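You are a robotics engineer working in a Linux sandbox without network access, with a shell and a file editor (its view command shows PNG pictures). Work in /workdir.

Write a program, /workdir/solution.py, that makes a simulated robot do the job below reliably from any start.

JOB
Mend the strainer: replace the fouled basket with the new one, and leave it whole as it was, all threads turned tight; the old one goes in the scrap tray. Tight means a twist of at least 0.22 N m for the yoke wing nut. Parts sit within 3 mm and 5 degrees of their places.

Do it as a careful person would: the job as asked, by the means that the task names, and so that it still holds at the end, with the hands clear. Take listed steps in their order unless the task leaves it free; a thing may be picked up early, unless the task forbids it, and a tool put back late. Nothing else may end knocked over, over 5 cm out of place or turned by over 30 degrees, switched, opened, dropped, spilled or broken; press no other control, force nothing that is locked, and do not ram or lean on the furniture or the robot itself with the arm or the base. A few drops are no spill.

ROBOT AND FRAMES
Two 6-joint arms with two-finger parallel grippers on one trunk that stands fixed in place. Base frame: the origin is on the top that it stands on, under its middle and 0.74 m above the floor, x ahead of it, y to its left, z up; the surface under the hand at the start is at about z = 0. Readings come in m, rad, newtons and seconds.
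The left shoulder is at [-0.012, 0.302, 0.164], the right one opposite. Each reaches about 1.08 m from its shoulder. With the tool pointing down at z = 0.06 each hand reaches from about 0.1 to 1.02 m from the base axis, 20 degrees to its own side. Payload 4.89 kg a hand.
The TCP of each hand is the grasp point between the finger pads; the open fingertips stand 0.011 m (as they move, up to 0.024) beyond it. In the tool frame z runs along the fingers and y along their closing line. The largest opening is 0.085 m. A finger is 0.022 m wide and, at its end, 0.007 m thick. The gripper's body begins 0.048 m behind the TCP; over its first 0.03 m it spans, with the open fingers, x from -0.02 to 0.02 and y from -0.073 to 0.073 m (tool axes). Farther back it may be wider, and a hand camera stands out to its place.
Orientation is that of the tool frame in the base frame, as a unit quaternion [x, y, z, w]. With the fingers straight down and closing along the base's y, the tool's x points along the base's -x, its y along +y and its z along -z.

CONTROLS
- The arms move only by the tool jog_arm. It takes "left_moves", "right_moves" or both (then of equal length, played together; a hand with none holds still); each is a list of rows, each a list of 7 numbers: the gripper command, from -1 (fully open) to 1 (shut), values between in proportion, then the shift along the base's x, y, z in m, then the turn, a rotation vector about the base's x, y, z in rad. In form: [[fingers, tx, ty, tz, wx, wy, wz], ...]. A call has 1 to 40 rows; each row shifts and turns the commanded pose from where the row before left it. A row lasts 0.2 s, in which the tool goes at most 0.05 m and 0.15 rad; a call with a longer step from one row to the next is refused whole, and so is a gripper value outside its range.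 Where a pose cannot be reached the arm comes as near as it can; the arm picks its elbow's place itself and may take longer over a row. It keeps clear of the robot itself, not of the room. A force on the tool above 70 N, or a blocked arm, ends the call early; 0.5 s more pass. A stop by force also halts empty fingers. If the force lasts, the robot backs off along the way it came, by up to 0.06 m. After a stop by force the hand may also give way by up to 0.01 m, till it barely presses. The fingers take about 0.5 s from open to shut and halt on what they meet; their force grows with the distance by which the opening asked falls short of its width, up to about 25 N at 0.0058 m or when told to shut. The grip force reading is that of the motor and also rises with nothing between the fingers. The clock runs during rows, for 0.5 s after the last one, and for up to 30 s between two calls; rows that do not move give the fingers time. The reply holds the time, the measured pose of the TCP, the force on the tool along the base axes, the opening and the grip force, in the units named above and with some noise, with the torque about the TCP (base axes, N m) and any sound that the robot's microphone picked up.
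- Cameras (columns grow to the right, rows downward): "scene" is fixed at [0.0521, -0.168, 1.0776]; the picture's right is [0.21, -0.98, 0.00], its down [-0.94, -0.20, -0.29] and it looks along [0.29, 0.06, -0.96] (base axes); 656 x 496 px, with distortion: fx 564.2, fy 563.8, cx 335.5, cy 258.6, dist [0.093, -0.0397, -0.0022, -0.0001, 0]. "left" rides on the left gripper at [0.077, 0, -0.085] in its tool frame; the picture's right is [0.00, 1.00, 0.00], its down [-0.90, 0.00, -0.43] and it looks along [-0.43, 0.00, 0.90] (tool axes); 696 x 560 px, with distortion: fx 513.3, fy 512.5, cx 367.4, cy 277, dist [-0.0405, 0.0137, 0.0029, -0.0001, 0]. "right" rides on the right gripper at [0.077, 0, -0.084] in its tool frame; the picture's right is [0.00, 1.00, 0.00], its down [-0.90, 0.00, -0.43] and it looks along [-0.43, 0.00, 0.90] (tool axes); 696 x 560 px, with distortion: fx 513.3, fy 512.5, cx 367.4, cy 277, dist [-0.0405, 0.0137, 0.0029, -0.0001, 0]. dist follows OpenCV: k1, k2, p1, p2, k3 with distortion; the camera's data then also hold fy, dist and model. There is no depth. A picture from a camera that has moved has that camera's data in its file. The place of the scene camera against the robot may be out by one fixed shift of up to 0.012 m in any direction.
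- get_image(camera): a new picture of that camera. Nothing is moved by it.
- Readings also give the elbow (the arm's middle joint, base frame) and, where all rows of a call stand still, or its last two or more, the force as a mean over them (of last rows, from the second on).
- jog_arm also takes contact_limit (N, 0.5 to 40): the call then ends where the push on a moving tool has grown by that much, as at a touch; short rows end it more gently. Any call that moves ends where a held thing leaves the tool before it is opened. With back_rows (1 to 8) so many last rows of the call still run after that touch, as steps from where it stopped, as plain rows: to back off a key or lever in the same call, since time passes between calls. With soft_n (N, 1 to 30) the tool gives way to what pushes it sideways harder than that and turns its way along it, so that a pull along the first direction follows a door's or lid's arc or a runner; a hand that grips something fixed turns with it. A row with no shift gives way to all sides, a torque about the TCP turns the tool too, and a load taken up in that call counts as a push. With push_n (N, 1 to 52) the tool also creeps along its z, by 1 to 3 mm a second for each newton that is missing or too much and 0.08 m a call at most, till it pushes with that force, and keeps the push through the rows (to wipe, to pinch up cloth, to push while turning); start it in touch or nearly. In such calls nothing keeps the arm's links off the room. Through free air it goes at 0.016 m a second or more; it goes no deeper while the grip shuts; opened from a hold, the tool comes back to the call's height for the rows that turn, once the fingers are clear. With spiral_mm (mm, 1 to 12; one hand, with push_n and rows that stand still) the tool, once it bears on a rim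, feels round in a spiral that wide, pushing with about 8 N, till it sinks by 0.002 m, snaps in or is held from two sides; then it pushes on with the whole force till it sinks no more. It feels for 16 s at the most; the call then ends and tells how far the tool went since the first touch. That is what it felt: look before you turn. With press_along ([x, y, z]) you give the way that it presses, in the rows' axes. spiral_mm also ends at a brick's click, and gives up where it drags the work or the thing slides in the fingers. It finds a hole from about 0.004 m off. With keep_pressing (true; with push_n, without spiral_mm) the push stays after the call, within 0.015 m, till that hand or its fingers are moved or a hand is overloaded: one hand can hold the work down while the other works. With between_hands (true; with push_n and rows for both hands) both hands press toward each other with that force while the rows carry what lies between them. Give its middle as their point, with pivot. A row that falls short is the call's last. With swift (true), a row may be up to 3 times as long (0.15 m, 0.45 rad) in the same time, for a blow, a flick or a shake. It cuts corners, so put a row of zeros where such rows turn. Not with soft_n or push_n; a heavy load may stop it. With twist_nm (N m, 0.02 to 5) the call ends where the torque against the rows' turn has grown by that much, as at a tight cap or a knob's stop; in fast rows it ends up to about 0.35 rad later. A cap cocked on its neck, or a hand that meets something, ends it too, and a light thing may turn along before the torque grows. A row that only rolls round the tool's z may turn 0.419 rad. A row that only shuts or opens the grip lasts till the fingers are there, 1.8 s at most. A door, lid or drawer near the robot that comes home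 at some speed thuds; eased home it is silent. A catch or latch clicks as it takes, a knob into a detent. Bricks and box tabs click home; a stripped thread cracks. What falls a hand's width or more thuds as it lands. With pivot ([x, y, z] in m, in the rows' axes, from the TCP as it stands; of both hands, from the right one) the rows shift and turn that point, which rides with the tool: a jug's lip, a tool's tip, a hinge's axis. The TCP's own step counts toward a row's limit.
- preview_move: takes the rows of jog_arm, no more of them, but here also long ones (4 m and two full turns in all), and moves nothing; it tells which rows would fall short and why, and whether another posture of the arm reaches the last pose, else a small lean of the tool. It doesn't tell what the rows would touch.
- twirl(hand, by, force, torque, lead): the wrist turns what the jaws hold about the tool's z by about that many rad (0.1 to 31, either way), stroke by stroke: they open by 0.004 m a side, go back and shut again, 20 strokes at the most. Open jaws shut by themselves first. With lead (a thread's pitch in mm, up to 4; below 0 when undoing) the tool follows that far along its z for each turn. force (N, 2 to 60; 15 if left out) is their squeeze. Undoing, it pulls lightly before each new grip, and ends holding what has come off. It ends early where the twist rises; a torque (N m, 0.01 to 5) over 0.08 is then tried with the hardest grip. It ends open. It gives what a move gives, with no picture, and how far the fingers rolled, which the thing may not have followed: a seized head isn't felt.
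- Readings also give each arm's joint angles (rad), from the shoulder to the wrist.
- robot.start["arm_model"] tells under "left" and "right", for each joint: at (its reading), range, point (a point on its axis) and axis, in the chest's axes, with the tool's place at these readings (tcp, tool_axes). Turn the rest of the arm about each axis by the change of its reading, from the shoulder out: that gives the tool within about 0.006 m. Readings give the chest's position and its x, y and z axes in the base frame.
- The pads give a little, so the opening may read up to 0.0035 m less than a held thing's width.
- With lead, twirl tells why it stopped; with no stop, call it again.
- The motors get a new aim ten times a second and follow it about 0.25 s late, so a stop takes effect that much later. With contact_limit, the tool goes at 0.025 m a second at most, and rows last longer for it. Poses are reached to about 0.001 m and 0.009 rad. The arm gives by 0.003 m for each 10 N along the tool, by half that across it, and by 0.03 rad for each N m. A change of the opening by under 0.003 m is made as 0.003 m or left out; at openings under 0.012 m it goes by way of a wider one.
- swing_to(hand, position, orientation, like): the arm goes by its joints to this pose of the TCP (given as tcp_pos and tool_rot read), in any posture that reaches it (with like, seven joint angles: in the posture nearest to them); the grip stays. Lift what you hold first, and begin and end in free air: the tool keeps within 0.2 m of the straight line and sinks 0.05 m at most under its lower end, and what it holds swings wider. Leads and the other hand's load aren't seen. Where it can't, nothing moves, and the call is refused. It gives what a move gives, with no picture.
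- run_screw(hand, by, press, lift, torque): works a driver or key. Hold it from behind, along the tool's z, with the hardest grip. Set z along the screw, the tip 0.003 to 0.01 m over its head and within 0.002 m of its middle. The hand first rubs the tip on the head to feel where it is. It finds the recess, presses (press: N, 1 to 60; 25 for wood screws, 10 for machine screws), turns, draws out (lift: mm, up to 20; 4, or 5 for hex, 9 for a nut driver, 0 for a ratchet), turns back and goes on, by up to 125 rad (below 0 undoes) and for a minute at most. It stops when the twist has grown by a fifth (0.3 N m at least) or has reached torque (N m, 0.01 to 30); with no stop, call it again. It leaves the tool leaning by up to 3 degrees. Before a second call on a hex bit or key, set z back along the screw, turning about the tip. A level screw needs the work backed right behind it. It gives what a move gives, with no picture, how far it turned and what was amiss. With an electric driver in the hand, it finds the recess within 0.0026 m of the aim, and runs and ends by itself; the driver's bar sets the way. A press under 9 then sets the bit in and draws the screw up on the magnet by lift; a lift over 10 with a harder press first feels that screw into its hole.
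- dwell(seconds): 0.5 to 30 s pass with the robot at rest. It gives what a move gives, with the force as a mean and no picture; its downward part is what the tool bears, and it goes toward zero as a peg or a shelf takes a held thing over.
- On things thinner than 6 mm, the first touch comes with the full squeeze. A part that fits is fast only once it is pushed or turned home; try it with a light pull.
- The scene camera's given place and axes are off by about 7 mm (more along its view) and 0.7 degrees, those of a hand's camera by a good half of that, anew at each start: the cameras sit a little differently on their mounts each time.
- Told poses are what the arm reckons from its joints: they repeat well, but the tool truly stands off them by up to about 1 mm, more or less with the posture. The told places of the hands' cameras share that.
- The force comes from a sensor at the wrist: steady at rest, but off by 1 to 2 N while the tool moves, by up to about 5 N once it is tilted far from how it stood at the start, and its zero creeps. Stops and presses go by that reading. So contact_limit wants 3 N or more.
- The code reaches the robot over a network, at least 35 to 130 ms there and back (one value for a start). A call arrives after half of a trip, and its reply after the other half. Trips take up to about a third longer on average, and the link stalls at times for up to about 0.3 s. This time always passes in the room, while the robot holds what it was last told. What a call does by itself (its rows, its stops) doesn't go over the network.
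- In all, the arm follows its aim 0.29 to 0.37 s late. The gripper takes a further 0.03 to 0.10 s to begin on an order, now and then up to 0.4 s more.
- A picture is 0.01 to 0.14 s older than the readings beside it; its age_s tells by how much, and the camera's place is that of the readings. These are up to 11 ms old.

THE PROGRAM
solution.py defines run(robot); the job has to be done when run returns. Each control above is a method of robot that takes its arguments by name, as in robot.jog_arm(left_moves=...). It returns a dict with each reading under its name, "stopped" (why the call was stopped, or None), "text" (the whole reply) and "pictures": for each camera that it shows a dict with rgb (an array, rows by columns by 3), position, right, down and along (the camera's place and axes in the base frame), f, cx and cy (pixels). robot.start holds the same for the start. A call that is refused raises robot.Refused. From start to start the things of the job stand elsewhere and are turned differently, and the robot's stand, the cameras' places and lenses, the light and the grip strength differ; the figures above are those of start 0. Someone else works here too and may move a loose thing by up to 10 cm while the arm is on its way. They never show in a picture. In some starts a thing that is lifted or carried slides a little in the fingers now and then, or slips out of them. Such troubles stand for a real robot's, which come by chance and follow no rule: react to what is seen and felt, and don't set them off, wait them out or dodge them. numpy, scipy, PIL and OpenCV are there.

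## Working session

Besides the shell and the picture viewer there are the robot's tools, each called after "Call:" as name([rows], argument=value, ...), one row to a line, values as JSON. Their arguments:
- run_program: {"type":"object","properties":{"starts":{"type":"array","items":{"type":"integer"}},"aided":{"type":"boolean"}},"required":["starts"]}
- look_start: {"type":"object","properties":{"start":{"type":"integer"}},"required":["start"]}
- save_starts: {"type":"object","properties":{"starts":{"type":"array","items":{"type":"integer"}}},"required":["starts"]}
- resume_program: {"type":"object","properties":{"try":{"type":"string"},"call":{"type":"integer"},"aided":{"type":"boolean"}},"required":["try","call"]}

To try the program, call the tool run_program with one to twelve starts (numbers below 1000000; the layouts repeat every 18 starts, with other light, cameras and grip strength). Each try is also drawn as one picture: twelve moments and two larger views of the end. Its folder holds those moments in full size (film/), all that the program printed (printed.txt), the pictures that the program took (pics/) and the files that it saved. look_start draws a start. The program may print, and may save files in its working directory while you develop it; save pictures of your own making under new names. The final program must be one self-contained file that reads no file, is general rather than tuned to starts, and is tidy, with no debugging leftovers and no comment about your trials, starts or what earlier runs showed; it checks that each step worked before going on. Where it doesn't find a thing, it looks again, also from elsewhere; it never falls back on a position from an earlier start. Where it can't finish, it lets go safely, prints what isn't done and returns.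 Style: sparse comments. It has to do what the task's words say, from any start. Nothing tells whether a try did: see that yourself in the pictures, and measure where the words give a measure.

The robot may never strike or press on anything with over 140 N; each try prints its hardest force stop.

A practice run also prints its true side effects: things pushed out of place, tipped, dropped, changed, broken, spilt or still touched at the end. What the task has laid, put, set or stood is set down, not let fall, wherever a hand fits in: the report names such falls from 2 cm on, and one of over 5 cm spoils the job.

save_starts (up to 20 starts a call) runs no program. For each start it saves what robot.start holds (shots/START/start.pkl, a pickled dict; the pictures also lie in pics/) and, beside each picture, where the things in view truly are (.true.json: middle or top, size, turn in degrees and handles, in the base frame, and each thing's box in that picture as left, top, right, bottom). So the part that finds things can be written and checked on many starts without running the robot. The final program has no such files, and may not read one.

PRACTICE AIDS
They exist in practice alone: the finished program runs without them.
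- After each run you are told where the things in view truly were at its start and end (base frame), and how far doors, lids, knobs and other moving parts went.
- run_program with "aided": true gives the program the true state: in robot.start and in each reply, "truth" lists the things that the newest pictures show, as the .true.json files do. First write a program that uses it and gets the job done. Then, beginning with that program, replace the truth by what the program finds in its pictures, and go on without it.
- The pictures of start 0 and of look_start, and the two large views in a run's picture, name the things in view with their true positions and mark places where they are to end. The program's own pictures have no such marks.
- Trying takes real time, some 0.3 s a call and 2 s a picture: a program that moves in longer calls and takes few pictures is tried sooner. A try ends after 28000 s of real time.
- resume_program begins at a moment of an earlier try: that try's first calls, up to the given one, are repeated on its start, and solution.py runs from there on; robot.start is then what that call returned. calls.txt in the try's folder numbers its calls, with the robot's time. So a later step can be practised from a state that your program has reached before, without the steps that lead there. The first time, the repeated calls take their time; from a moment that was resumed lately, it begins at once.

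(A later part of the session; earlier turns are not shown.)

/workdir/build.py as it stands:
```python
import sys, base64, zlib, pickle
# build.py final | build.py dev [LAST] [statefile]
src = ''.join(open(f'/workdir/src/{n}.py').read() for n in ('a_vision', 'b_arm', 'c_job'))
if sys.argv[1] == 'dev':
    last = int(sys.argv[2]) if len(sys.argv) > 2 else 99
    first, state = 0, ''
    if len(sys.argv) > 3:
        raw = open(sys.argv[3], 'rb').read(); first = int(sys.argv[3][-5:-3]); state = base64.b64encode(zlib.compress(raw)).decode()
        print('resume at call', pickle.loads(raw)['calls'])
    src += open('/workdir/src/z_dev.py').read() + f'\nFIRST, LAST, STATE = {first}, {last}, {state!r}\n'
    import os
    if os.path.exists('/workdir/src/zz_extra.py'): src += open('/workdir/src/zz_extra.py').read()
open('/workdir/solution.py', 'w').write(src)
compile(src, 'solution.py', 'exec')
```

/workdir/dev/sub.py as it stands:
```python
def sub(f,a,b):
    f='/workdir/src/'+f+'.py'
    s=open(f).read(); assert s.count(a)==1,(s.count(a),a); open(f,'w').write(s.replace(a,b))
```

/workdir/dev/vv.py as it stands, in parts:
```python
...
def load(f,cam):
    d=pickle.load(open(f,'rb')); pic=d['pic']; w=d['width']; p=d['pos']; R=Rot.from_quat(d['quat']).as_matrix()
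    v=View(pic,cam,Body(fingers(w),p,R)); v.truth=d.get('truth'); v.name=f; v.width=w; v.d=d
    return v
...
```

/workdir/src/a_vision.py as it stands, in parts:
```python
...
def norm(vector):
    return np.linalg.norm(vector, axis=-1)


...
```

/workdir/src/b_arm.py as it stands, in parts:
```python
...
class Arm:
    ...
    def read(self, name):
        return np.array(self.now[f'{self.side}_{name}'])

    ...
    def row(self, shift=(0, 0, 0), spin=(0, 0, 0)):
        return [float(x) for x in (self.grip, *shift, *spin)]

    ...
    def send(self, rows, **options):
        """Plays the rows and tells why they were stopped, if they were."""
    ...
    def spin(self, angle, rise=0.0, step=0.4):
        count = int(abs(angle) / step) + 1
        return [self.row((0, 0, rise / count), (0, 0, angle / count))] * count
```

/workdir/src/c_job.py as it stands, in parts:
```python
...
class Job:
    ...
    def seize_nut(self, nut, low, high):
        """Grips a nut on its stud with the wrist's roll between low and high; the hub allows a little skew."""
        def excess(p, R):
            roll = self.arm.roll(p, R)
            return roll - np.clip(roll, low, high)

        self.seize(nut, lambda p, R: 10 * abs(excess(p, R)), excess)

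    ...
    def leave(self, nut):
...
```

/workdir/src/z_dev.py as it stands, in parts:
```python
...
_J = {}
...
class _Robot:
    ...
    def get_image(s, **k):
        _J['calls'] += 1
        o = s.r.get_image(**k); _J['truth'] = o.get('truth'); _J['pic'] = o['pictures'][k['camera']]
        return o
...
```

```bash
cd /workdir; head -75 runs/029_start127/printed.txt; sed -n '/>> unscrew/,/>> lift/p' runs/028_start127/log.txt | head -40 | cut -c1-200; sed -n '/>> screw_down/,/>> leave/p' runs/028_start127/log.txt | head -42 | tail -14 | cut -c1-260
```

```text
-1 0 -1.33 [0.14, 0.12, 0.03, 0.06] 120.0
-1 1 -1.29 [0.12, 0.08, 0.01, 0.03] 120.0
-1 2 -1.25 [0.05, 0.05, -0.04, 0.01] 120.0
-1 3 -1.22 [0.06, 0.01, -0.05, 0.02] 120.0
-1 4 -1.17 [0.16, 0.06, 0.03, 0.05] 120.0
-1 5 -1.13 [0.14, 0.09, 0.09, -0.03] 120.0
-1 6 -1.09 [0.11, 0.17, 0.08, 0.09] 120.0
-1 7 -1.05 [0.11, 0.06, 0.04, 0.06] 120.0
-1 8 -1.01 [0.14, 0.16, 0.1, 0.12] 120.0
-1 9 -0.97 [0.18, 0.08, -0.01, 0.11] 120.0
-1 10 -0.94 [0.2, 0.06, 0.01, 0.03] 120.0
-1 11 -0.9 [0.15, 0.22, 0.15, 0.11] 120.0
-1 12 -0.85 [0.17, 0.09, 0.19, -0.06] 120.0
-1 13 -0.82 [0.36, 0.31, 0.39, 0.39] 119.0
-1 14 -0.78 [0.21, 0.41, 0.15, 0.22] 117.0
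-1 15 -0.74 [0.26, 0.27, 0.14, 0.44] 115.0
1 0 -0.77 [0.04, 0.15, 0.15, 0.15] 115.0
1 1 -0.81 [-0.14, -0.08, -0.08, -0.06] 116.0
1 2 -0.85 [-0.12, 0.0, -0.09, 0.0] 116.0
1 3 -0.89 [-0.1, -0.09, 0.04, -0.1] 116.0
1 4 -0.93 [-0.05, 0.02, -0.05, -0.09] 116.0
1 5 -0.97 [-0.16, -0.13, -0.03, 0.03] 116.0
1 6 -1.01 [-0.13, 0.03, 0.06, 0.0] 116.0
1 7 -1.05 [-0.09, 0.0, -0.01, 0.03] 116.0
1 8 -1.09 [-0.15, -0.02, -0.07, -0.07] 117.0
1 9 -1.13 [-0.12, -0.14, 0.0, -0.02] 117.0
1 10 -1.17 [-0.22, -0.14, -0.05, -0.06] 117.0
1 11 -1.21 [-0.25, -0.07, -0.08, -0.13] 118.0
1 12 -1.25 [-0.15, -0.08, -0.04, 0.01] 118.0
1 13 -1.29 [-0.11, -0.11, -0.06, -0.11] 118.0
1 14 -1.33 [-0.14, -0.01, -0.06, 0.0] 118.0
1 15 -1.37 [-0.14, -0.02, -0.05, 0.01] 119.0
1 16 -1.41 [-0.11, -0.03, -0.06, 0.04] 119.0
1 17 -1.45 [-0.03, 0.05, 0.01, 0.0] 119.0
1 18 -1.49 [-0.06, -0.04, 0.05, 0.01] 119.0
1 19 -1.53 [-0.12, -0.11, -0.04, -0.04] 119.0
1 20 -1.57 [-0.15, -0.06, -0.07, -0.04] 119.0
1 21 -1.61 [-0.16, -0.15, -0.01, -0.04] 119.0
1 22 -1.65 [-0.13, -0.06, -0.05, -0.03] 120.0
1 23 -1.69 [-0.12, -0.03, -0.02, -0.02] 120.0
1 24 -1.74 [-0.14, -0.08, -0.01, -0.04] 120.0
1 25 -1.77 [-0.13, -0.08, -0.06, 0.01] 120.0
1 26 -1.81 [-0.09, -0.14, -0.01, -0.02] 120.0
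1 27 -1.85 [-0.16, -0.08, -0.06, -0.07] 121.0
1 28 -1.89 [-0.26, -0.01, -0.15, 0.01] 121.0
1 29 -1.93 [-0.33, -0.26, -0.22, -0.02] 123.0
1 30 -1.97 [-0.09, -0.11, -0.21, -0.17] 125.0
1 31 -2.01 [-0.07, 0.01, 0.01, -0.01] 127.0
1 32 -2.05 [-0.22, -0.13, -0.12, -0.01] 130.0
-1 0 -1.6 [0.15, 0.08, 0.09, 0.02] 115.0
-1 1 -1.56 [0.11, 0.04, 0.03, -0.03] 115.0
-1 2 -1.52 [0.1, 0.05, 0.0, -0.01] 115.0
-1 3 -1.48 [0.07, -0.02, -0.04, 0.0] 115.0
-1 4 -1.44 [0.13, 0.09, 0.0, 0.0] 115.0
-1 5 -1.4 [0.16, 0.06, 0.09, -0.02] 115.0
-1 6 -1.36 [0.15, 0.12, 0.04, 0.09] 115.0
-1 7 -1.32 [0.2, 0.08, 0.13, 0.03] 115.0
-1 8 -1.28 [0.17, 0.08, 0.07, 0.02] 115.0
-1 9 -1.24 [0.17, 0.1, 0.02, 0.03] 115.0
-1 10 -1.2 [0.13, 0.12, 0.01, -0.01] 115.0
-1 11 -1.16 [0.2, 0.13, 0.06, 0.08] 115.0
-1 12 -1.12 [0.16, 0.03, 0.12, 0.1] 115.0
-1 13 -1.09 [0.17, 0.16, 0.33, 0.29] 114.0
-1 14 -1.05 [0.72, 0.62, 0.15, 0.56] 113.0
-1 15 -1.01 [0.35, 0.67, 0.64, 0.14] 110.0
1 0 -1.04 [-0.25, 0.11, 0.13, -0.01] 111.0
1 1 -1.08 [-0.18, -0.09, -0.1, -0.09] 111.0
1 2 -1.12 [-0.19, -0.02, -0.1, -0.04] 111.0
1 3 -1.16 [-0.16, -0.01, -0.07, -0.01] 111.0
1 4 -1.2 [-0.06, -0.08, -0.13, -0.04] 111.0
1 5 -1.24 [-0.13, -0.1, 0.01, 0.03] 111.0
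1 6 -1.28 [-0.08, -0.02, 0.0, 0.0] 111.0
1 7 -1.32 [-0.21, -0.14, -0.02, -0.01] 111.0
1 8 -1.36 [-0.12, -0.07, -0.01, -0.01] 112.0
1 9 -1.4 [-0.13, -0.15, -0.1, -0.04] 112.0
[  45.2 c18] >> unscrew wing nut
[  45.2 c18] >> seize wing nut
[  45.2 c19]   grasp (1, (0, 0, 0.006), 0.004, 0.018, 0.056) [ 297.9 -180.8  197.5] z [  0.   0. -10.] x [-6.  8.  0.] least -0.93
   20 t54.8 n33 g-0.3 d[ 37.  -24.9  -7.8] w[  -0.    -0.  -220.2]  -> p[ 297.7 -179.2  234.2] F[-0.4  0.   0.1] M0.00 w56.1 j 0.39 1.31  
[  54.8 c21] look 9
[  54.8 c21]   pot [ 263.  -134.1    0. ] y-53.4 t0.0 s0.57/539  | err [ 0.   0.9 -0. ] a1 tilt0 studs [('[ 0.3 -0.2]', 0.43), ('[0. 0.]', 0.0)]
[  54.8 c21]   see wing nut True [ 297.9 -180.9  171. ] y-53.6 t0.0 s0.49/682  | err [-0.1  1.1 -0.5] a0 tilt0
   22 t56.1 n2 g-0.3 d[ 0.1 -0.4 -0.9] w[ 0.  -0.  -0.3]  -> p[ 297.6 -180.1  233.1] F[0.  0.1 0.1] M0.01 w56.1 j 0.38 1.32  
   23 t58.6 n9 g-0.3 d[  0.1  -0.1 -35.3] w[ 0. -0.  0.] [('contact_limit', 5)] -> p[ 297.8 -179.7  198.4] F[ 0.  -0.5  0.1] M0.01 w56.1 j 0.38 1.32  
[  58.6 c24] look 10
[  58.6 c24]   pot [ 263.2 -134.2    0. ] y-53.5 t0.0 s0.50/486  | err [ 0.2  0.8 -0. ] a1 tilt0 studs [('[ 0.2 -0.1]', 0.4), ('[0. 0.]', 0.0)]
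[  58.6 c24]   see wing nut True [ 297.9 -181.   171. ] y-53.6 t0.0 s0.53/891  | err [-0.1  1.  -0.5] a0 tilt0
   25 t59.8 n2 g-0.3 d[-0.1 -0.   0. ] w[ 0. -0. -0.]  -> p[ 297.9 -179.9  197.6] F[ 0.  -0.3  0.5] M0.01 w56.1 j 0.38 1.32  
   26 t61.1 n1 g1.0 d[0. 0. 0.] w[0. 0. 0.]  -> p[ 297.2 -179.8  197.6] F[-0.6 -0.4  1. ] M0.01 w18.0 j 0.38 1.32  
   27 t63.3 n8 g1.0 d[0.  0.  0.6] w[  0.   0. 180.] [('twist_nm', 1.2)] -> p[ 298.8 -182.5  198.1] F[  4.9 -10.9   0.5] M-0.02 w18.0 j 0.38 -1.82  
   28 t67.4 n11 g1.0 d[ 0.5 -1.  -0.1] w[   0.    0. -180.]  -> p[ 297.8 -181.   198.4] F[-1.  -0.8  0.4] M-0.02 w18.0 j 0.38 1.32  
   29 t69.7 n8 g1.0 d[0.  0.  0.6] w[  0.   0. 180.] [('twist_nm', 1.2)] -> p[ 297.9 -181.6  199.1] F[-0.7 -0.9  0.3] M-0.05 w18.0 j 0.38 -1.83  
   30 t73.6 n11 g1.0 d[-0.1 -0.1 -0. ] w[   0.    0. -180.]  -> p[ 297.7 -181.2  199.2] F[ 0.3 -0.1 -0.3] M-0.04 w18.0 j 0.38 1.32  
   31 t75.8 n8 g1.0 d[0.  0.  0.6] w[  0.   0. 180.] [('twist_nm', 1.2)] -> p[ 298.1 -181.3  199.6] F[-0.3 -0.6  0. ] M-0.04 w18.0 j 0.38 -1.83  
   32 t79.8 n11 g1.0 d[-0.  -0.1 -0. ] w[   0.    0. -180.]  -> p[ 297.9 -180.8  200. ] F[ 0.1  0.  -0.1] M-0.02 w18.0 j 0.38 1.32  
   33 t82.0 n8 g1.0 d[0.  0.  0.6] w[  0.   0. 180.] [('twist_nm', 1.2)] -> p[ 298.  -181.5  200.6] F[ 0.6 -0.4  0.5] M-0.03 w18.0 j 0.37 -1.83  
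   34 t85.8 n11 g1.0 d[ 0.1 -0.  -0. ] w[   0.    0. -180.]  -> p[ 298.  -181.4  200.6] F[-0.7 -0.5  0.4] M0.00 w18.0 j 0.38 1.32  
   35 t88.9 n8 g1.0 d[0.  0.  0.6] w[  0.   0. 180.] [('twist_nm', 1.2)] -> p[ 298.  -181.2  201.3] F[-0.2 -0.2 -0.1] M0.01 w18.0 j 0.38 -1.83  
   36 t93.5 n11 g1.0 d[-0. -0. -0.] w[   0.    0. -180.]  -> p[ 297.8 -181.2  202.4] F[-0.1 -0.1  0.8] M-0.03 w18.0 j 0.38 1.32  
   37 t95.8 n8 g1.0 d[0.  0.  0.6] w[  0.   0. 180.] [('twist_nm', 1.2)] -> p[ 298.  -181.4  203. ] F[-0.4 -0.3  2.9] M-0.05 w18.0 j 0.38 -1.83  
   38 t100.0 n11 g1.0 d[-0. -0. -0.] w[   0.    0. -180.]  -> p[ 298.1 -181.6  202.3] F[-0.1 -0.4  0.4] M-0.01 w18.0 j 0.38 1.32  
   39 t102.3 n8 g1.0 d[0.  0.  0.6] w[  0.   0. 180.] [('twist_nm', 1.2)] -> p[ 297.9 -181.5  202.9] F[-0.1 -0.3  0.1] M-0.04 w18.0 j 0.38 -1.83  
   40 t106.0 n11 g1.0 d[-0. -0. -0.] w[   0.    0. -180.]  -> p[ 297.6 -181.   202.8] F[-0.6 -0.8  0.8] M-0.03 w18.0 j 0.38 1.32  
   41 t108.3 n8 g1.0 d[0.  0.  0.6] w[  0.   0. 180.] [('twist_nm', 1.2)] -> p[ 298.2 -181.9  203.8] F[ 2.8 -3.9  0.1] M-0.05 w18.0 j 0.38 -1.82  
   42 t112.5 n11 g1.0 d[ 0.3 -0.4 -0. ] w[   0.    0. -180.]  -> p[ 297.8 -181.3  204.1] F[-0.3  1.1  0.3] M-0.03 w18.0 j 0.38 1.32  
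   43 t114.8 n8 g1.0 d[0.  0.  0.6] w[  0.   0. 180.] [('twist_nm', 1.2)] -> p[ 298.  -181.8  204.6] F[ 0.3 -0.1  0.4] M-0.02 w18.0 j 0.38 -1.83  
   44 t118.6 n11 g1.0 d[ 0. -0. -0.] w[   0.    0. -180.]  -> p[ 298.  -181.8  204.5] F[0.4 0.  0.4] M0.00 w18.0 j 0.38 1.32  
   45 t120.9 n8 g1.0 d[0.  0.  0.6] w[  0.   0. 180.] [('twist_nm', 1.2)] -> p[ 297.7 -181.5  205.1] F[-0.3 -0.2  0.1] M-0.03 w18.0 j 0.37 -1.83  
   46 t124.8 n11 g1.0 d[-0. -0. -0.] w[   0.    0. -180.]  -> p[ 298.  -181.5  205.5] F[0.1 0.  0.6] M-0.03 w18.0 j 0.38 1.32  
   47 t127.1 n8 g1.0 d[0.  0.  0.6] w[  0.   0. 180.] [('twist_nm', 1.2)] -> p[ 297.6 -181.6  206.4] F[-0.1 -0.4 -0.2] M-0.04 w18.0 j 0.38 -1.83  
   48 t130.8 n11 g1.0 d[-0. -0. -0.] w[   0.    0. -180.]  -> p[ 297.6 -181.6  206.3] F[0.2 0.1 0.2] M-0.01 w18.0 j 0.38 1.32  
   49 t133.1 n8 g1.0 d[0.  0.  0.6] w[  0.   0. 180.] [('twist_nm', 1.2)] -> p[ 297.7 -181.7  206.9] F[ 0.2  0.  -0.1] M-0.03 w18.0 j 0.38 -1.83  
   50 t136.8 n11 g1.0 d[ 0.  0. -0.] w[   0.    0. -180.]  -> p[ 297.9 -181.6  207.1] F[0.  0.  0.3] M-0.01 w18.0 j 0.38 1.32  
   51 t139.1 n8 g1.0 d[0.  0.  0.6] w[  0.   0. 180.] [('twist_nm', 1.2)] -> p[ 297.8 -181.6  207.9] F[ 0.2 -0.1  0.2] M0.00 w18.0 j 0.37 -1.83  
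   52 t140.1 n2 g1.0 d[0. 0. 5.] w[0. 0. 0.] [('contact_limit', 5)] -> p[ 297.8 -181.5  212.5] F[ 0.5  0.2 -0.8] M-0.01 w18.0 j 0.38 -1.83  
   266 t506.6 n8 g1.0 d[ 0.   0.  -0.6] w[   0.    0. -180.] [('twist_nm', 0.15)] -> p[228.7 -87.8 200.4] F[-0.2  0.4  0.1] M0.02 w18.0 j 0.73 1.26  
   267 t510.8 n11 g1.0 d[-0.  0.  0.] w[  0.   0. 180.]  -> p[228.6 -87.7 200.3] F[-0.1  0.4  0.6] M-0.01 w18.0 j 0.73 -1.88  
   268 t513.0 n8 g1.0 d[ 0.   0.  -0.6] w[   0.    0. -180.] [('twist_nm', 0.15)] -> p[228.8 -87.9 199.7] F[-0.2  0.3  0. ] M0.01 w18.0 j 0.73 1.26  
   269 t517.0 n11 g1.0 d[-0.  0.  0.] w[  0.   0. 180.]  -> p[228.7 -87.9 199.8] F[0.1 0.2 0.3] M0.03 w18.0 j 0.73 -1.88  
   270 t519.3 n8 g1.0 d[ 0.   0.  -0.6] w[   0.    0. -180.] [('twist_nm', 0.15)] -> p[228.8 -87.8 199.2] F[-0.4 -0.2  3.5] M0.03 w18.0 j 0.73 1.27  
   271 t523.1 n11 g1.0 d[-0. -0.  0.] w[  0.   0. 180.]  -> p[228.7 -87.9 198.7] F[-0.   0.2  0.6] M0.03 w18.0 j 0.73 -1.87  
   272 t525.4 n8 g1.0 d[ 0.   0.  -0.6] w[   0.    0. -180.] [('twist_nm', 0.15)] -> p[228.9 -87.8 197.8] F[0.  0.5 0.2] M0.04 w18.0 j 0.73 1.27  
   273 t529.3 n11 g1.0 d[0.  0.1 0. ] w[  0.   0. 180.]  -> p[228.8 -87.7 197.8] F[-0.6 -0.7  0.2] M0.00 w18.0 j 0.73 -1.88  
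   274 t531.6 n8 g1.0 d[ 0.   0.  -0.6] w[   0.    0. -180.] [('twist_nm', 0.15)] -> p[228.9 -87.6 197.3] F[-0.2  0.3  0.4] M0.04 w18.0 j 0.73 1.27  
   275 t535.3 n11 g1.0 d[-0.  0.  0.] w[  0.   0. 180.]  -> p[228.7 -87.5 197.2] F[0.  0.6 0.6] M0.00 w18.0 j 0.73 -1.88  
   276 t538.6 n13 g1.0 d[ 0.   0.  -0.6] w[   0.    0. -180.] [('twist_nm', 0.15)] -> p[229.  -87.8 196.7] F[-0.2  0.2  0.1] M0.08 w18.0 j 0.73 1.27  
   277 t542.4 n11 g1.0 d[-0.  0. -0.] w[  0.   0. 180.]  -> p[228.8 -87.8 196.7] F[-0.   0.3  0.3] M0.00 w18.0 j 0.73 -1.87  
   278 t543.5 n13 g1.0 d[ 0.   0.  -0.6] w[   0.    0. -180.] [('twist_nm', 0.15)] -> p[228.8 -87.8 196.6] F[0.  0.9 0.1] M-0.09 w17.7 j 0.73 -1.61 stopped in row 3 (right hand): the torque grew by the amount asked; the commanded pose is  
[ 543.5 c278] >> leave wing nut
```

```bash
cd /workdir; cat > src/zz_extra.py <<'E'

def _probe(self):
    arm = self.arm
    def yaw(nut):
        self.robot.get_image(camera='right')
        T = [t for t in _J['truth'] if t['name'] == 'yoke wing nut']
        return min(T, key=lambda t: norm(nut.body.middle - t['centre']))['yaw'] if T else None
    for nut in self.nuts[::-1][:1]:
        self.seize_nut(nut, -2.85, -0.3)
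        arm.send(arm.spin(-0.45, step=0.1))
        for k in range(60):
            arm.send(arm.spin(-0.06))
            ms = [arm.read('moment')[2]]
            for _ in range(9):
                arm.send([arm.row()]); ms.append(arm.read('moment')[2])
            y = yaw(nut)
            print(k, round(float(arm.read('joint angles')[6]), 2), y, 'mean', round(np.mean(ms), 2), np.round(ms, 2).tolist(), arm.width, arm.read('contact_force'), arm.now['stopped'] or '', [x for x in arm.now['text'].split('\n') if not x.startswith(('left', 'right', 'chest', 'clock'))] or '')
            if k == 8: print(self.robot.r.dwell(seconds=2)['text'], list(arm.now))
            if np.mean(ms) > 2.5 or arm.read('joint angles')[6] > 2.95: break
        self.leave(nut)
Job.run = _probe
E
python3 build.py dev 99 runs/028_start127/state12.pk
```

```text
resume at call 338
```

Call:
resume_program(try="028_start127", call=338, aided=true)

```text
start 127: the program crashed; ended at 1202 s after 672 calls; force stops 0; side effects: none; picture: runs/030_start127/film.png
truly, at the start (base frame, m): strainer pot middle [0.263, -0.135, 0.094], turned -54.0 degrees; new basket middle [0.257, -0.354, 0.061], turned 154.0 degrees; strainer lid middle [0.263, -0.135, 0.139], turned -54.0 degrees; clamp yoke middle [0.263, -0.135, 0.165], turned -54.0 degrees; yoke wing nut middle [0.229, -0.088, 0.183], turned -54.0 degrees; yoke wing nut middle [0.298, -0.182, 0.183], turned -54.0 degrees; scrap tray top [0.215, 0.203, 0.004], turned -126.0 degrees; leaflet middle [0.531, -0.145, 0.133], turned -101.0 degrees; acetone bottle middle [0.622, -0.7, 0.11], turned -110.0 degrees
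truly, at the end (base frame, m): strainer pot middle [0.191, -0.134, 0.094], turned -131.0 degrees; strainer lid middle [0.191, -0.135, 0.139], turned -130.0 degrees; clamp yoke middle [0.191, -0.135, 0.165], turned -131.0 degrees; yoke wing nut middle [0.229, -0.09, 0.183], turned -52.0 degrees; yoke wing nut middle [0.153, -0.178, 0.183], turned 65.0 degrees; fouled basket middle [0.219, 0.204, 0.065], turned 69.0 degrees; leaflet middle [0.531, -0.145, 0.133], turned -101.0 degrees; scrap tray middle [0.215, 0.203, 0.015], turned -126.0 degrees
 1.35 -2.0 mean 1.23 [1.6, 1.26, 1.25, 1.26, 1.2, 1.27, 1.22, 1.06, 1.09, 1.05] 0.0189 [ 2.6 -1.6 -0.2]  
45 1.4 -5.0 mean 1.39 [1.46, 1.47, 1.43, 1.35, 1.49, 1.38, 1.41, 1.37, 1.39, 1.18] 0.0189 [ 5.3 -3.6  0.4]  
46 1.46 -9.0 mean 1.38 [1.45, 1.52, 1.46, 1.43, 1.46, 1.32, 1.35, 1.29, 1.19, 1.31] 0.0189 [ 2.8 -4.  -0.1]  
47 1.52 -11.0 mean 1.45 [1.64, 1.62, 1.52, 1.44, 1.47, 1.44, 1.5, 1.3, 1.29, 1.32] 0.0192 [ 2.7 -2.7  0.1]  
48 1.59 -16.0 mean 1.32 [1.4, 1.29, 1.39, 1.32, 1.3, 1.37, 1.32, 1.31, 1.27, 1.21] 0.0189 [ 0.9 -4.8  0.3]  
49 1.64 -19.0 mean 1.34 [1.27, 1.43, 1.4, 1.4, 1.39, 1.36, 1.38, 1.38, 1.31, 1.13] 0.0189 [ 3.6 -3.4 -0.4]  
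50 1.71 -23.0 mean 1.34 [1.42, 1.4, 1.37, 1.27, 1.31, 1.42, 1.42, 1.39, 1.32, 1.13] 0.0189 [ 2.3 -4.4  0. ]  
51 1.76 -26.0 mean 1.38 [1.63, 1.39, 1.42, 1.48, 1.32, 1.41, 1.24, 1.22, 1.32, 1.33] 0.0189 [-0.3 -4.4  0.7]  
52 1.82 -29.0 mean 1.39 [1.58, 1.52, 1.39, 1.32, 1.5, 1.3, 1.3, 1.46, 1.26, 1.24] 0.0189 [ 2.1 -4.8  0.1]  
53 1.88 -32.0 mean 1.47 [1.67, 1.6, 1.54, 1.54, 1.49, 1.37, 1.39, 1.46, 1.39, 1.28] 0.0192 [ 1.3 -5.6  1.9]  
54 1.95 -37.0 mean 1.21 [1.34, 1.25, 1.18, 1.33, 1.28, 1.06, 1.26, 1.06, 1.04, 1.28] 0.0189 [-0.1 -7.  -0.1]  
55 2.0 -40.0 mean 1.22 [1.5, 1.33, 1.2, 1.25, 1.22, 1.21, 1.23, 1.25, 0.98, 1.01] 0.0189 [-0.3 -7.   0.2]  
56 2.06 -43.0 mean 1.41 [1.54, 1.55, 1.5, 1.39, 1.24, 1.45, 1.33, 1.3, 1.42, 1.41] 0.0189 [-0.4 -5.2  0.4]  
57 2.13 -46.0 mean 1.38 [1.53, 1.53, 1.44, 1.33, 1.25, 1.35, 1.4, 1.36, 1.28, 1.31] 0.0189 [ 1.7 -5.6 -0.2]  
58 2.19 -49.0 mean 1.45 [1.63, 1.45, 1.38, 1.36, 1.36, 1.47, 1.48, 1.41, 1.45, 1.47] 0.0192 [-0.1 -4.4  0. ]  
59 2.24 -52.0 mean 1.54 [1.79, 1.54, 1.58, 1.56, 1.56, 1.5, 1.53, 1.49, 1.54, 1.28] 0.0195 [ 0.  -5.7  0.3]  
Traceback (most recent call last):
  File "solution.py", line 1542, in run
    job.run()
    ~~~~~~~^^
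  File "solution.py", line 1567, in _probe
    self.leave(nut)
    ~~~~~~~~~~^^^^^
  File "solution.py", line 1494, in g
    try: r = f(self, *a, **k)
             ~^^^^^^^^^^^^^^^
  File "solution.py", line 1322, in leave
    arm.move(arm.above(arm.p[2] + 0.035))
    ~~~~~~~~^^^^^^^^^^^^^^^^^^^^^^^^^^^^^
  File "solution.py", line 600, in move
    raise FellShort('the arm fell short')
<run_path>.FellShort: the arm fell short
```

```bash
cd /workdir; cat runs/030_start127/printed.txt | cut -c1-260
```

```text
0 -1.26 132.0 mean 0.08 [0.18, 0.17, 0.06, 0.09, 0.04, 0.06, 0.06, 0.06, 0.06, 0.06] 0.018 [0.  0.4 0.5]  
1 -1.2 132.0 mean 0.07 [0.21, 0.11, 0.05, 0.1, 0.11, 0.03, 0.0, 0.01, 0.04, 0.05] 0.018 [0.4 0.9 0.4]  
2 -1.14 132.0 mean 0.06 [0.18, 0.12, 0.03, 0.07, 0.02, 0.06, 0.04, 0.04, 0.03, 0.03] 0.018 [0.5 1.1 0.3]  
3 -1.08 131.0 mean 0.09 [0.2, 0.13, 0.1, 0.11, 0.06, 0.03, 0.07, 0.1, 0.09, -0.01] 0.018 [0.9 0.9 0.2]  
4 -1.02 130.0 mean 0.05 [0.2, 0.14, 0.16, -0.05, 0.14, -0.04, 0.05, -0.01, -0.02, -0.08] 0.018 [ 1.5 -0.2  0.3]  
5 -0.96 127.0 mean 0.12 [0.32, 0.07, 0.01, 0.12, 0.16, 0.2, 0.09, 0.0, 0.02, 0.23] 0.0177 [-0.6  0.8  0.3]  
6 -0.9 124.0 mean 0.19 [0.42, 0.17, 0.08, 0.27, 0.25, 0.1, 0.29, 0.06, 0.03, 0.26] 0.0177 [-0.2  0.9  0.4]  
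7 -0.85 121.0 mean 0.24 [0.53, 0.45, 0.35, 0.04, 0.33, 0.01, 0.1, 0.01, 0.26, 0.34] 0.0177 [0.1 0.8 0.5]  
8 -0.79 117.0 mean 0.24 [0.47, 0.22, 0.47, 0.47, 0.24, 0.19, 0.07, 0.1, 0.03, 0.1] 0.0177 [ 0.2 -0.6  1.2]  
clock: 755.3
left_tcp_pos: [-0.2508, 0.7798, 0.4495]
left_tool_rot: [0.0, 1.0, 0.0, 0.0]
left_contact_force: [-0.4, -0.1, -1.1]
left_mean force: [-0.34, -0.03, -1.27]
left_moment: [0.02, -0.03, 0.0]
left_width: 0.0853
left_finger_force: 0.1
left_joint angles: [-2.569, -0.052, 0.0, 1.358, 1.306, 1.571, -2.569]
left_elbow: [0.0828, 0.414, 0.588]
right_tcp_pos: [0.229, -0.0878, 0.1974]
right_tool_rot: [-0.689, 0.725, -0.001, -0.001]
right_contact_force: [-0.1, -0.6, 1.1]
right_mean force: [0.0, 0.21, 0.49]
right_moment: [-0.04, 0.07, -0.05]
right_width: 0.0177
right_finger_force: 45.0
right_joint angles: [0.733, -0.288, 0.0, 2.203, 1.911, 1.573, -0.787]
right_elbow: [-0.0339, -0.4959, 0.5721]
chest position: [-0.0001, 0.0001, 0.164]
chest axes: [[1.0, 0.0, 0.0], [0.0, 1.0, 0.0], [0.0, 0.0, 1.0]] ['stopped', 'text', 'clock', 'left_tcp_pos', 'left_tool_rot', 'left_contact_force', 'left_mean force', 'left_moment', 'left_width', 'left_finger_force', 'left_joint angles', 'left_elbow', 'right_t
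9 -0.73 114.0 mean 0.38 [0.72, 0.68, 0.24, 0.25, 0.4, 0.53, 0.45, 0.26, 0.14, 0.15] 0.0177 [ 0.1 -0.1  1. ]  
10 -0.67 111.0 mean 0.38 [0.57, 0.51, 0.67, 0.34, 0.33, 0.14, 0.34, 0.54, 0.16, 0.18] 0.0177 [0.1 0.  1.1]  
11 -0.61 108.0 mean 0.49 [0.59, 0.41, 0.5, 0.78, 0.69, 0.34, 0.18, 0.52, 0.6, 0.26] 0.0177 [0.2 0.5 0.7]  
12 -0.55 105.0 mean 0.51 [0.89, 0.53, 0.56, 0.49, 0.75, 0.62, 0.58, 0.27, 0.23, 0.17] 0.0177 [-0.2 -0.7  1.1]  
13 -0.49 101.0 mean 0.71 [1.09, 0.63, 0.81, 0.87, 0.58, 0.79, 0.49, 0.76, 0.33, 0.75] 0.018 [0.5 1.8 0.4]  
14 -0.43 98.0 mean 0.69 [0.91, 1.04, 0.65, 0.77, 0.58, 0.77, 0.42, 0.77, 0.36, 0.67] 0.018 [0.  1.1 0. ]  
15 -0.38 95.0 mean 0.82 [1.21, 1.02, 0.79, 0.69, 0.9, 0.82, 0.88, 0.52, 0.8, 0.56] 0.018 [ 0.8 -1.2  0.3]  
16 -0.32 92.0 mean 0.91 [1.3, 1.18, 0.91, 1.05, 0.72, 0.8, 0.92, 0.85, 0.51, 0.85] 0.018 [0.9 1.6 0.2]  
17 -0.26 89.0 mean 0.91 [1.45, 1.16, 0.97, 0.88, 0.81, 0.9, 0.7, 0.78, 0.89, 0.54] 0.018 [ 0.  -1.4  2.2]  
18 -0.2 86.0 mean 1.05 [1.52, 1.34, 1.18, 1.0, 1.17, 0.82, 0.87, 0.82, 0.97, 0.78] 0.0183 [ 0.2 -0.2  1.6]  
19 -0.14 83.0 mean 1.16 [1.43, 1.48, 1.37, 1.21, 1.07, 1.11, 1.16, 0.88, 0.84, 1.0] 0.0183 [1.9 0.5 0.2]  
20 -0.09 79.0 mean 1.23 [1.6, 1.29, 1.38, 1.28, 1.14, 1.02, 1.16, 1.17, 1.12, 1.09] 0.0183 [1.9 2.3 0.2]  
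21 -0.03 76.0 mean 1.2 [1.32, 1.32, 1.37, 1.19, 1.29, 1.22, 1.19, 1.08, 0.99, 0.98] 0.0183 [ 0.1 -0.9 -0.2]  
22 0.03 73.0 mean 1.24 [1.79, 1.33, 1.38, 1.19, 1.21, 1.26, 1.07, 1.01, 1.12, 1.09] 0.0183 [ 2.1 -0.1 -0.3]  
23 0.09 70.0 mean 1.27 [1.89, 1.44, 1.33, 1.27, 1.34, 1.27, 1.04, 1.0, 1.18, 0.91] 0.0183 [-0.5 -1.5  4. ]  
24 0.15 66.0 mean 1.27 [1.8, 1.37, 1.32, 1.35, 1.24, 1.22, 1.18, 1.11, 0.97, 1.12] 0.0183 [2.9 0.1 0.4]  
25 0.21 63.0 mean 1.31 [1.82, 1.41, 1.39, 1.34, 1.31, 1.27, 1.23, 1.15, 1.09, 1.13] 0.0183 [ 2.1 -0.8  0.2]  
26 0.27 60.0 mean 1.31 [1.66, 1.55, 1.43, 1.42, 1.35, 1.24, 1.16, 1.14, 1.09, 1.08] 0.0189 [ 5.8  3.4 -0.5]  
27 0.33 55.0 mean 1.12 [1.53, 1.29, 1.22, 1.07, 1.16, 1.15, 1.04, 0.92, 0.9, 0.96] 0.0183 [ 5.3 -1.  -0.2]  
28 0.39 52.0 mean 1.13 [1.54, 1.24, 1.14, 1.18, 1.19, 0.98, 0.96, 1.0, 1.04, 1.0] 0.0183 [ 4.5 -3.3  0. ]  
29 0.45 48.0 mean 1.11 [1.42, 1.21, 1.17, 1.14, 1.12, 1.1, 1.03, 1.08, 0.98, 0.86] 0.0183 [ 0.7 -5.3  3.7]  
30 0.52 45.0 mean 1.11 [1.53, 1.25, 1.18, 1.08, 1.11, 1.05, 1.05, 1.0, 0.94, 0.96] 0.0183 [ 3.6 -3.   2.7]  
31 0.57 42.0 mean 1.08 [1.26, 1.18, 1.13, 1.1, 1.09, 1.05, 1.07, 1.04, 0.98, 0.92] 0.0183 [ 5.4 -1.1 -0.1]  
32 0.63 39.0 mean 1.32 [1.88, 1.45, 1.4, 1.3, 1.26, 1.28, 1.19, 1.2, 1.15, 1.11] 0.0189 [ 2.8  0.4 -0.1]  
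33 0.69 35.0 mean 1.19 [1.5, 1.32, 1.23, 1.23, 1.18, 1.13, 1.14, 1.05, 1.07, 1.05] 0.0183 [ 2.9 -1.4  0.1]  
34 0.75 32.0 mean 1.17 [1.47, 1.32, 1.22, 1.14, 1.15, 1.1, 1.08, 1.05, 1.07, 1.06] 0.0183 [ 0.9 -5.5  1.9]  
35 0.81 28.0 mean 1.13 [1.39, 1.19, 1.15, 1.16, 1.13, 1.12, 1.04, 1.05, 0.99, 1.04] 0.0183 [ 3.2 -3.3  1.3]  
36 0.87 25.0 mean 1.16 [1.41, 1.3, 1.17, 1.2, 1.14, 1.11, 1.1, 1.15, 1.06, 1.01] 0.0183 [-1.9 -5.4  4.9]  
37 0.93 22.0 mean 1.24 [1.59, 1.27, 1.32, 1.26, 1.28, 1.23, 1.15, 1.12, 1.1, 1.04] 0.0183 [-0.9 -4.   1. ]  
38 0.99 18.0 mean 1.15 [1.19, 1.31, 1.3, 1.19, 1.16, 1.19, 1.14, 1.06, 1.01, 1.0] 0.0189 [ 2.3 -4.   0.1]  
39 1.05 15.0 mean 1.13 [1.36, 1.17, 1.15, 1.16, 1.15, 1.07, 1.16, 1.08, 1.01, 1.0] 0.0183 [3.8 0.9 0.1]  
40 1.1 12.0 mean 1.41 [1.82, 1.57, 1.36, 1.41, 1.39, 1.32, 1.34, 1.35, 1.27, 1.26] 0.0189 [ 5.1 -1.1  0.1]  
41 1.17 7.0 mean 1.14 [1.26, 1.09, 1.15, 1.22, 1.18, 1.22, 1.18, 0.98, 1.05, 1.04] 0.0183 [ 3.7 -3.1 -0.1]  
42 1.23 4.0 mean 1.22 [1.32, 1.23, 1.32, 1.19, 1.15, 1.2, 1.26, 1.2, 1.12, 1.21] 0.0189 [ 1.6 -5.6  5.7]  
43 1.29 1.0 mean 1.26 [1.67, 1.36, 1.3, 1.25, 1.28, 1.26, 1.17, 1.19, 1.01, 1.15] 0.0183 [ 2.2 -5.2  3.1]  
44 1.35 -2.0 mean 1.23 [1.6, 1.26, 1.25, 1.26, 1.2, 1.27, 1.22, 1.06, 1.09, 1.05] 0.0189 [ 2.6 -1.6 -0.2]  
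45 1.4 -5.0 mean 1.39 [1.46, 1.47, 1.43, 1.35, 1.49, 1.38, 1.41, 1.37, 1.39, 1.18] 0.0189 [ 5.3 -3.6  0.4]  
46 1.46 -9.0 mean 1.38 [1.45, 1.52, 1.46, 1.43, 1.46, 1.32, 1.35, 1.29, 1.19, 1.31] 0.0189 [ 2.8 -4.  -0.1]  
47 1.52 -11.0 mean 1.45 [1.64, 1.62, 1.52, 1.44, 1.47, 1.44, 1.5, 1.3, 1.29, 1.32] 0.0192 [ 2.7 -2.7  0.1]  
48 1.59 -16.0 mean 1.32 [1.4, 1.29, 1.39, 1.32, 1.3, 1.37, 1.32, 1.31, 1.27, 1.21] 0.0189 [ 0.9 -4.8  0.3]  
49 1.64 -19.0 mean 1.34 [1.27, 1.43, 1.4, 1.4, 1.39, 1.36, 1.38, 1.38, 1.31, 1.13] 0.0189 [ 3.6 -3.4 -0.4]  
50 1.71 -23.0 mean 1.34 [1.42, 1.4, 1.37, 1.27, 1.31, 1.42, 1.42, 1.39, 1.32, 1.13] 0.0189 [ 2.3 -4.4  0. ]  
51 1.76 -26.0 mean 1.38 [1.63, 1.39, 1.42, 1.48, 1.32, 1.41, 1.24, 1.22, 1.32, 1.33] 0.0189 [-0.3 -4.4  0.7]  
52 1.82 -29.0 mean 1.39 [1.58, 1.52, 1.39, 1.32, 1.5, 1.3, 1.3, 1.46, 1.26, 1.24] 0.0189 [ 2.1 -4.8  0.1]  
53 1.88 -32.0 mean 1.47 [1.67, 1.6, 1.54, 1.54, 1.49, 1.37, 1.39, 1.46, 1.39, 1.28] 0.0192 [ 1.3 -5.6  1.9]  
54 1.95 -37.0 mean 1.21 [1.34, 1.25, 1.18, 1.33, 1.28, 1.06, 1.26, 1.06, 1.04, 1.28] 0.0189 [-0.1 -7.  -0.1]  
55 2.0 -40.0 mean 1.22 [1.5, 1.33, 1.2, 1.25, 1.22, 1.21, 1.23, 1.25, 0.98, 1.01] 0.0189 [-0.3 -7.   0.2]  
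56 2.06 -43.0 mean 1.41 [1.54, 1.55, 1.5, 1.39, 1.24, 1.45, 1.33, 1.3, 1.42, 1.41] 0.0189 [-0.4 -5.2  0.4]  
57 2.13 -46.0 mean 1.38 [1.53, 1.53, 1.44, 1.33, 1.25, 1.35, 1.4, 1.36, 1.28, 1.31] 0.0189 [ 1.7 -5.6 -0.2]  
58 2.19 -49.0 mean 1.45 [1.63, 1.45, 1.38, 1.36, 1.36, 1.47, 1.48, 1.41, 1.45, 1.47] 0.0192 [-0.1 -4.4  0. ]  
59 2.24 -52.0 mean 1.54 [1.79, 1.54, 1.58, 1.56, 1.56, 1.5, 1.53, 1.49, 1.54, 1.28] 0.0195 [ 0.  -5.7  0.3]  
Traceback (most recent call last):
  File "solution.py", line 1542, in run
    job.run()
    ~~~~~~~^^
  File "solution.py", line 1567, in _probe
    self.leave(nut)
    ~~~~~~~~~~^^^^^
  File "solution.py", line 1494, in g
    try: r = f(self, *a, **k)
             ~^^^^^^^^^^^^^^^
  File "solution.py", line 1322, in leave
    arm.move(arm.above(arm.p[2] + 0.035))
    ~~~~~~~~^^^^^^^^^^^^^^^^^^^^^^^^^^^^^
  File "solution.py", line 600, in move
    raise FellShort('the arm fell short')
<run_path>.FellShort: the arm fell short
```

```bash
cd /workdir; rm src/zz_extra.py; cd dev; cat > /tmp/e.py <<'E'
from sub import sub
sub('c_job','TIGHT = 0.42\n','TIGHT = 0.55\n')
sub('c_job','''            twist = arm.read('moment')[2]
''','''            twist = arm.twist()
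''')
sub('b_arm','''    def open_to(self, width):''','''    def twist(self):
        """The torque about the vertical; a mean, as single readings chatter under load."""
        readings = [self.read('moment')[2]]
        for _ in range(3):
            self.send([self.row()])
            readings.append(self.read('moment')[2])
        return np.mean(readings)

    def open_to(self, width):''')
E
PYTHONPATH=. python3 /tmp/e.py; cd ..; python3 build.py dev; awk 'length>120{print FILENAME": "FNR": "length}' src/[abc]_*.py; sed -n '/== step 7/,/== step 8/p' runs/028_start129/log.txt | grep -v "preview" | cut -c1-200 | head -70
```

```text
src/a_vision.py: 439: 121
[ 353.2 c167] == step 7 install new basket
   168 t358.8 n23 g-1.0 d[ 131.4 -536.4   81.4] w[-20.   25.5 -80.5]  -> p[ 313.5 -359.1  250.9] F[-0.8 -0.4  0.5] M-0.04 w84.8 j -0.21 -0.19  
[ 358.8 c169] look 34
[ 358.8 c169]   see new basket True [ 168.2 -357.5    0. ] y52.9 t0.0 s0.54/1381  | err [ 1.2  0.5 -0.7] a-0 tilt0
[ 358.8 c169] >> seize new basket
[ 358.8 c174]   grasp (3, (0, 0, 0.07), 0.008, 0.057, 0.08) [ 174.5 -349.2   76. ] z [-5.2 -6.9 -5. ] x [-3.  -4.   8.7] least -0.28
   175 t364.9 n21 g-0.9 d[ -86.5   78.7 -125.2] w[-19.   31.9  50.4]  -> p[ 227.1 -280.8  125.8] F[ 1.  -1.   1.2] M-0.14 w80.0 j 0.48 -0.23  
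[ 364.9 c176] look 35
[ 364.9 c176]   see new basket True [ 168.1 -356.7    0. ] y53.7 t0.0 s0.42/1750  | err [ 1.1  1.3 -0.7] a1 tilt0
   177 t366.2 n2 g-0.9 d[-1.2  1.7 -0. ] w[0.  0.  0.8]  -> p[ 225.3 -279.3  125.9] F[ 1.3 -1.   1.2] M-0.19 w80.0 j 0.50 -0.23  
   178 t371.9 n25 g-0.9 d[-51.4 -69.7 -49.8] w[-0.   0.  -0.1] [('contact_limit', 5)] -> p[ 173.6 -348.7   76.4] F[ 1.3 -0.3  1. ] M-0.14 w80.0 j 0.38 -0.30  
[ 371.9 c179] look 36
[ 371.9 c179]   see new basket True [ 168.3 -357.1    0. ] y53.6 t0.0 s0.33/2891  | err [ 1.3  0.9 -0.7] a1 tilt0
   180 t377.9 n2 g-0.9 d[ 0.3 -0.5  0. ] w[ 0.  -0.  -0.1]  -> p[ 172.7 -349.3   76.4] F[ 1.1 -0.2  1. ] M-0.12 w80.0 j 0.38 -0.30  
   181 t379.7 n1 g1.0 d[0. 0. 0.] w[0. 0. 0.]  -> p[ 172.7 -349.2   76.5] F[ 1.  -0.   1.1] M-0.11 w58.0 j 0.38 -0.30  
[ 379.7 c181] >> lift new basket
   182 t381.1 n3 g1.0 d[0.  0.  8.3] w[0. 0. 0.] [('contact_limit', 9)] -> p[ 172.6 -349.4   84.3] F[ 1.3 -0.6 -0.2] M-0.17 w58.0 j 0.38 -0.30  
   183 t382.6 n4 g1.0 d[51.4 69.9 49.8] w[0. 0. 0.]  -> p[ 224.7 -279.4  134.5] F[ 0.9 -1.  -0.1] M-0.18 w58.0 j 0.50 -0.23  
[ 382.6 c185]   place [ 320. -400.    0.] y-96.2 t0.0 s0.00/0 room 0.09189149 lean 60 least -3.14
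[ 382.6 c185] >> set_down
   186 t392.4 n40 g1.0 d[  93.6 -129.9  269.1] w[  58.7  -20.9 -138.5]  -> p[ 317.8 -409.1  403.3] F[-2.3 -1.6 -0.9] M-0.24 w58.0 j -1.15 0.29  
   187 t394.8 n8 g1.0 d[   0.     0.  -277.1] w[0. 0. 0.]  -> p[ 318.  -408.8  126.3] F[-1.9 -1.5 -0.3] M-0.18 w58.0 j -1.15 0.28  
[ 394.8 c188] look 37
   189 t396.7 n5 g1.0 d[  0.2  -0.  -37.9] w[-0.   0.   0.1]  -> p[ 318.1 -408.6   87.9] F[-2.2 -1.9 -0.8] M-0.21 w58.0 j -1.15 0.28  
   190 t398.4 n3 g1.0 d[  0.    0.  -11.7] w[0. 0. 0.] [('contact_limit', 3.5)] -> p[ 318.4 -408.9   76.9] F[-2.4 -1.5  0.7] M-0.24 w58.0 j -1.15 0.28 stopped in row 3 (right hand): the force on the t
[ 398.4 c190] >> let_go
   191 t399.6 n1 g-0.9 d[0. 0. 0.] w[0. 0. 0.]  -> p[ 318.4 -408.9   76.9] F[-2.6 -1.6  0.4] M-0.24 w80.4 j -1.15 0.28  
   192 t401.1 n4 g-0.9 d[ -9.5 -86.2  49.8] w[0. 0. 0.]  -> p[ 308.4 -494.7  126.7] F[-2.4 -1.1 -0.3] M-0.26 w80.4 j -1.28 0.21  
[ 401.1 c193] look 38
[ 401.1 c193]   see new basket True [ 319.6 -400.     0. ] y-97.7 t0.0 s0.45/1749  | err [ 0.6 -3.  -0.6] a0 tilt0
[ 401.1 c193] >> recover
   194 t402.5 n1 g-1.0 d[0. 0. 0.] w[0. 0. 0.]  -> p[ 308.5 -494.6  126.7] F[-2.4 -1.2 -0.2] M-0.28 w85.2 j -1.28 0.21  
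   195 t405.2 n10 g-1.0 d[ -4.6 -34.2  19.9] w[ 0.1  0.1 -0.1] [('contact_limit', 12)] -> p[ 303.3 -528.6  146.5] F[-2.3 -1.7 -0.2] M-0.24 w85.2 j -1.32 0.19  
[ 405.2 c195] >> find new basket
   196 t411.6 n28 g-1.0 d[-81.4 391.  194.5] w[-37.2 -12.5  94.6]  -> p[ 221.8 -137.5  340.4] F[-0.2 -1.   0.2] M-0.09 w85.2 j 0.46 0.43  
[ 411.6 c197] look 39
[ 411.6 c197]   pot [ 149.4 -137.4    0. ] y84.7 t0.0 s0.66/1981  | err [ 0.4  0.6 -0. ] a1 tilt0 studs [('[-0.  -0.3]', 0.38), ('[ 0.  -0.2]', 0.34)]
   198 t414.2 n8 g-1.0 d[ 125.2 -262.     0.3] w[ 0.  0. -0.]  -> p[ 347.4 -399.7  340.8] F[-0.5  0.   0.5] M-0.02 w85.2 j -0.30 -0.27  
[ 414.2 c199] look 40
[ 414.2 c199]   hunt [('[ 319.8 -397.    58.1]', 0, 0.66), ('[ 285.7 -392.6   28.4]', 90, 0.27), ('[ 342.6 -134.3   28. ]', 90, 0.3)]
   200 t448.1 n15 g-1.0 d[-33.1   2.9 -90.9] w[ 20.8 -25.5  91. ]  -> p[ 314.6 -397.4  249.9] F[-0.5 -0.2  0.6] M-0.02 w85.2 j -0.46 -2.10  
[ 448.1 c201] look 41
   202 t452.6 n18 g-1.0 d[0.1 0.1 0. ] w[  -0.    -0.  -120.3]  -> p[ 314.5 -397.5  249.6] F[-0.5 -0.2  0.3] M-0.01 w85.2 j -0.46 -0.01  
[ 452.6 c203] look 42
   204 t457.1 n18 g-1.0 d[0.1 0.1 0.2] w[  -0.    -0.  -120.3]  -> p[ 314.8 -397.3  249.3] F[-0.4  0.   0.2] M-0.02 w85.2 j -0.46 2.10  
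[ 457.1 c205] look 43
[ 457.1 c205]   inspect [ 320.  -397.5   -2.4] y82.5 t0.0 s0.60/4954  | err [ 1.  -0.5 -3. ] a0 tilt0
[ 457.1 c205]   SETTLE new basket  [ 320.  -397.5    0. ] y82.5 t0.0 s0.00/0  | err [ 1.  -0.5 -0.7] a0 tilt0
   206 t476.8 n23 g-1.0 d[33.3 -0.4  1.4] w[ 31.9  25.5 141.9]  -> p[ 348.  -396.4  251.1] F[-0.7 -0.7  0.3] M-0.06 w85.2 j -0.29 -0.26  
[ 476.8 c207] look 44
[ 476.8 c207]   see new basket True [ 319.6 -397.1    0. ] y82.5 t0.0 s0.64/956  | err [ 0.6 -0.1 -0.7] a0 tilt0
[ 476.8 c207] >> seize new basket
[ 476.8 c208]   grasp (1, (0, 0, 0.109), 0.01, 0.008, 0.03) [ 319.6 -397.1  123.5] z [  0.   0. -10.] x [1.3 9.9 0. ] least -3.14
   209 t482.3 n20 g0.3 d[-28.7   0.2 -92.6] w[-21.2 -25.5 -94.3]  -> p[ 319.1 -396.5  158.8] F[-0.6 -0.8  0.4] M-0.01 w29.6 j -0.45 1.25  
[ 482.3 c210] look 45
[ 482.3 c210]   see new basket True [ 320.1 -396.7    0. ] y83.3 t0.0 s0.46/1795  | err [ 1.1  0.3 -0.7] a1 tilt0
   211 t483.7 n2 g0.3 d[ 0.6  0.4 -0.1] w[-0.  -0.   0.9]  -> p[ 319.9 -395.9  158.6] F[-0.5 -0.9  0.2] M-0.01 w29.6 j -0.45 1.24  
   212 t486.3 n9 g0.3 d[  0.   -0.1 -35.1] w[-0. -0. -0.] [('contact_limit', 5)] -> p[ 319.5 -396.7  123.6] F[-0.4 -0.7  0.3] M0.00 w29.6 j -0.45 1.24  
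[ 486.3 c213] look 46
[ 486.3 c213]   see new basket True [ 319.7 -396.6    0. ] y82.4 t0.0 s0.38/1907  | err [ 0.7  0.4 -0.7] a0 tilt0
   214 t489.4 n2 g0.3 d[-0.4  0.  -0. ] w[ 0.   0.  -0.9]  -> p[ 319.5 -396.7  123.6] F[-0.6 -0.6  0.3] M0.00 w29.6 j -0.45 1.25  
   215 t490.6 n1 g1.0 d[0. 0. 0.] w[0. 0. 0.]  -> p[ 319.4 -396.6  123.7] F[-0.3 -0.6  0.6] M-0.01 w8.0 j -0.45 1.25  
[ 490.6 c215] >> lift new basket
   216 t491.9 n3 g1.0 d[0.  0.  8.2] w[0. 0. 0.] [('contact_limit', 9)] -> p[ 319.5 -396.5  131.4] F[-0.6 -0.5 -1. ] M-0.02 w8.0 j -0.45 1.25  
[ 491.9 c216] >> fit new basket
   218 t496.1 n16 g1.0 d[-151.5  245.4  199.9] w[-0.  -0.   2.3]  -> p[ 167.9 -151.   330.9] F[-0.2 -1.3 -0.4] M-0.02 w8.0 j 0.71 2.37  
[ 496.1 c219] look 47
[ 496.1 c219]   held [ 168.4 -151.6  204.6] y85.2 t0.3 s0.49/1763 rel [ -0.8   0.4 126.3] [  0.2   0.1 179.6]  | err [ 0.2  0.2 -3.1] a0 tilt0
[ 496.1 c219]   pot [ 149.4 -138.     0. ] y84.9 t0.0 s0.65/1622  | err [ 0.4  0.  -0. ] a1 tilt0 studs [('[-0.1  0. ]', 0.36), ('[0. 0.]', 0.0)]
   220 t498.7 n8 g1.0 d[-18.9  14.2 -75.9] w[-0.1  0.1 -0.3]  -> p[ 149.  -136.7  255.1] F[ 0.  -0.4 -0.6] M-0.01 w8.0 j 0.80 2.46  
```

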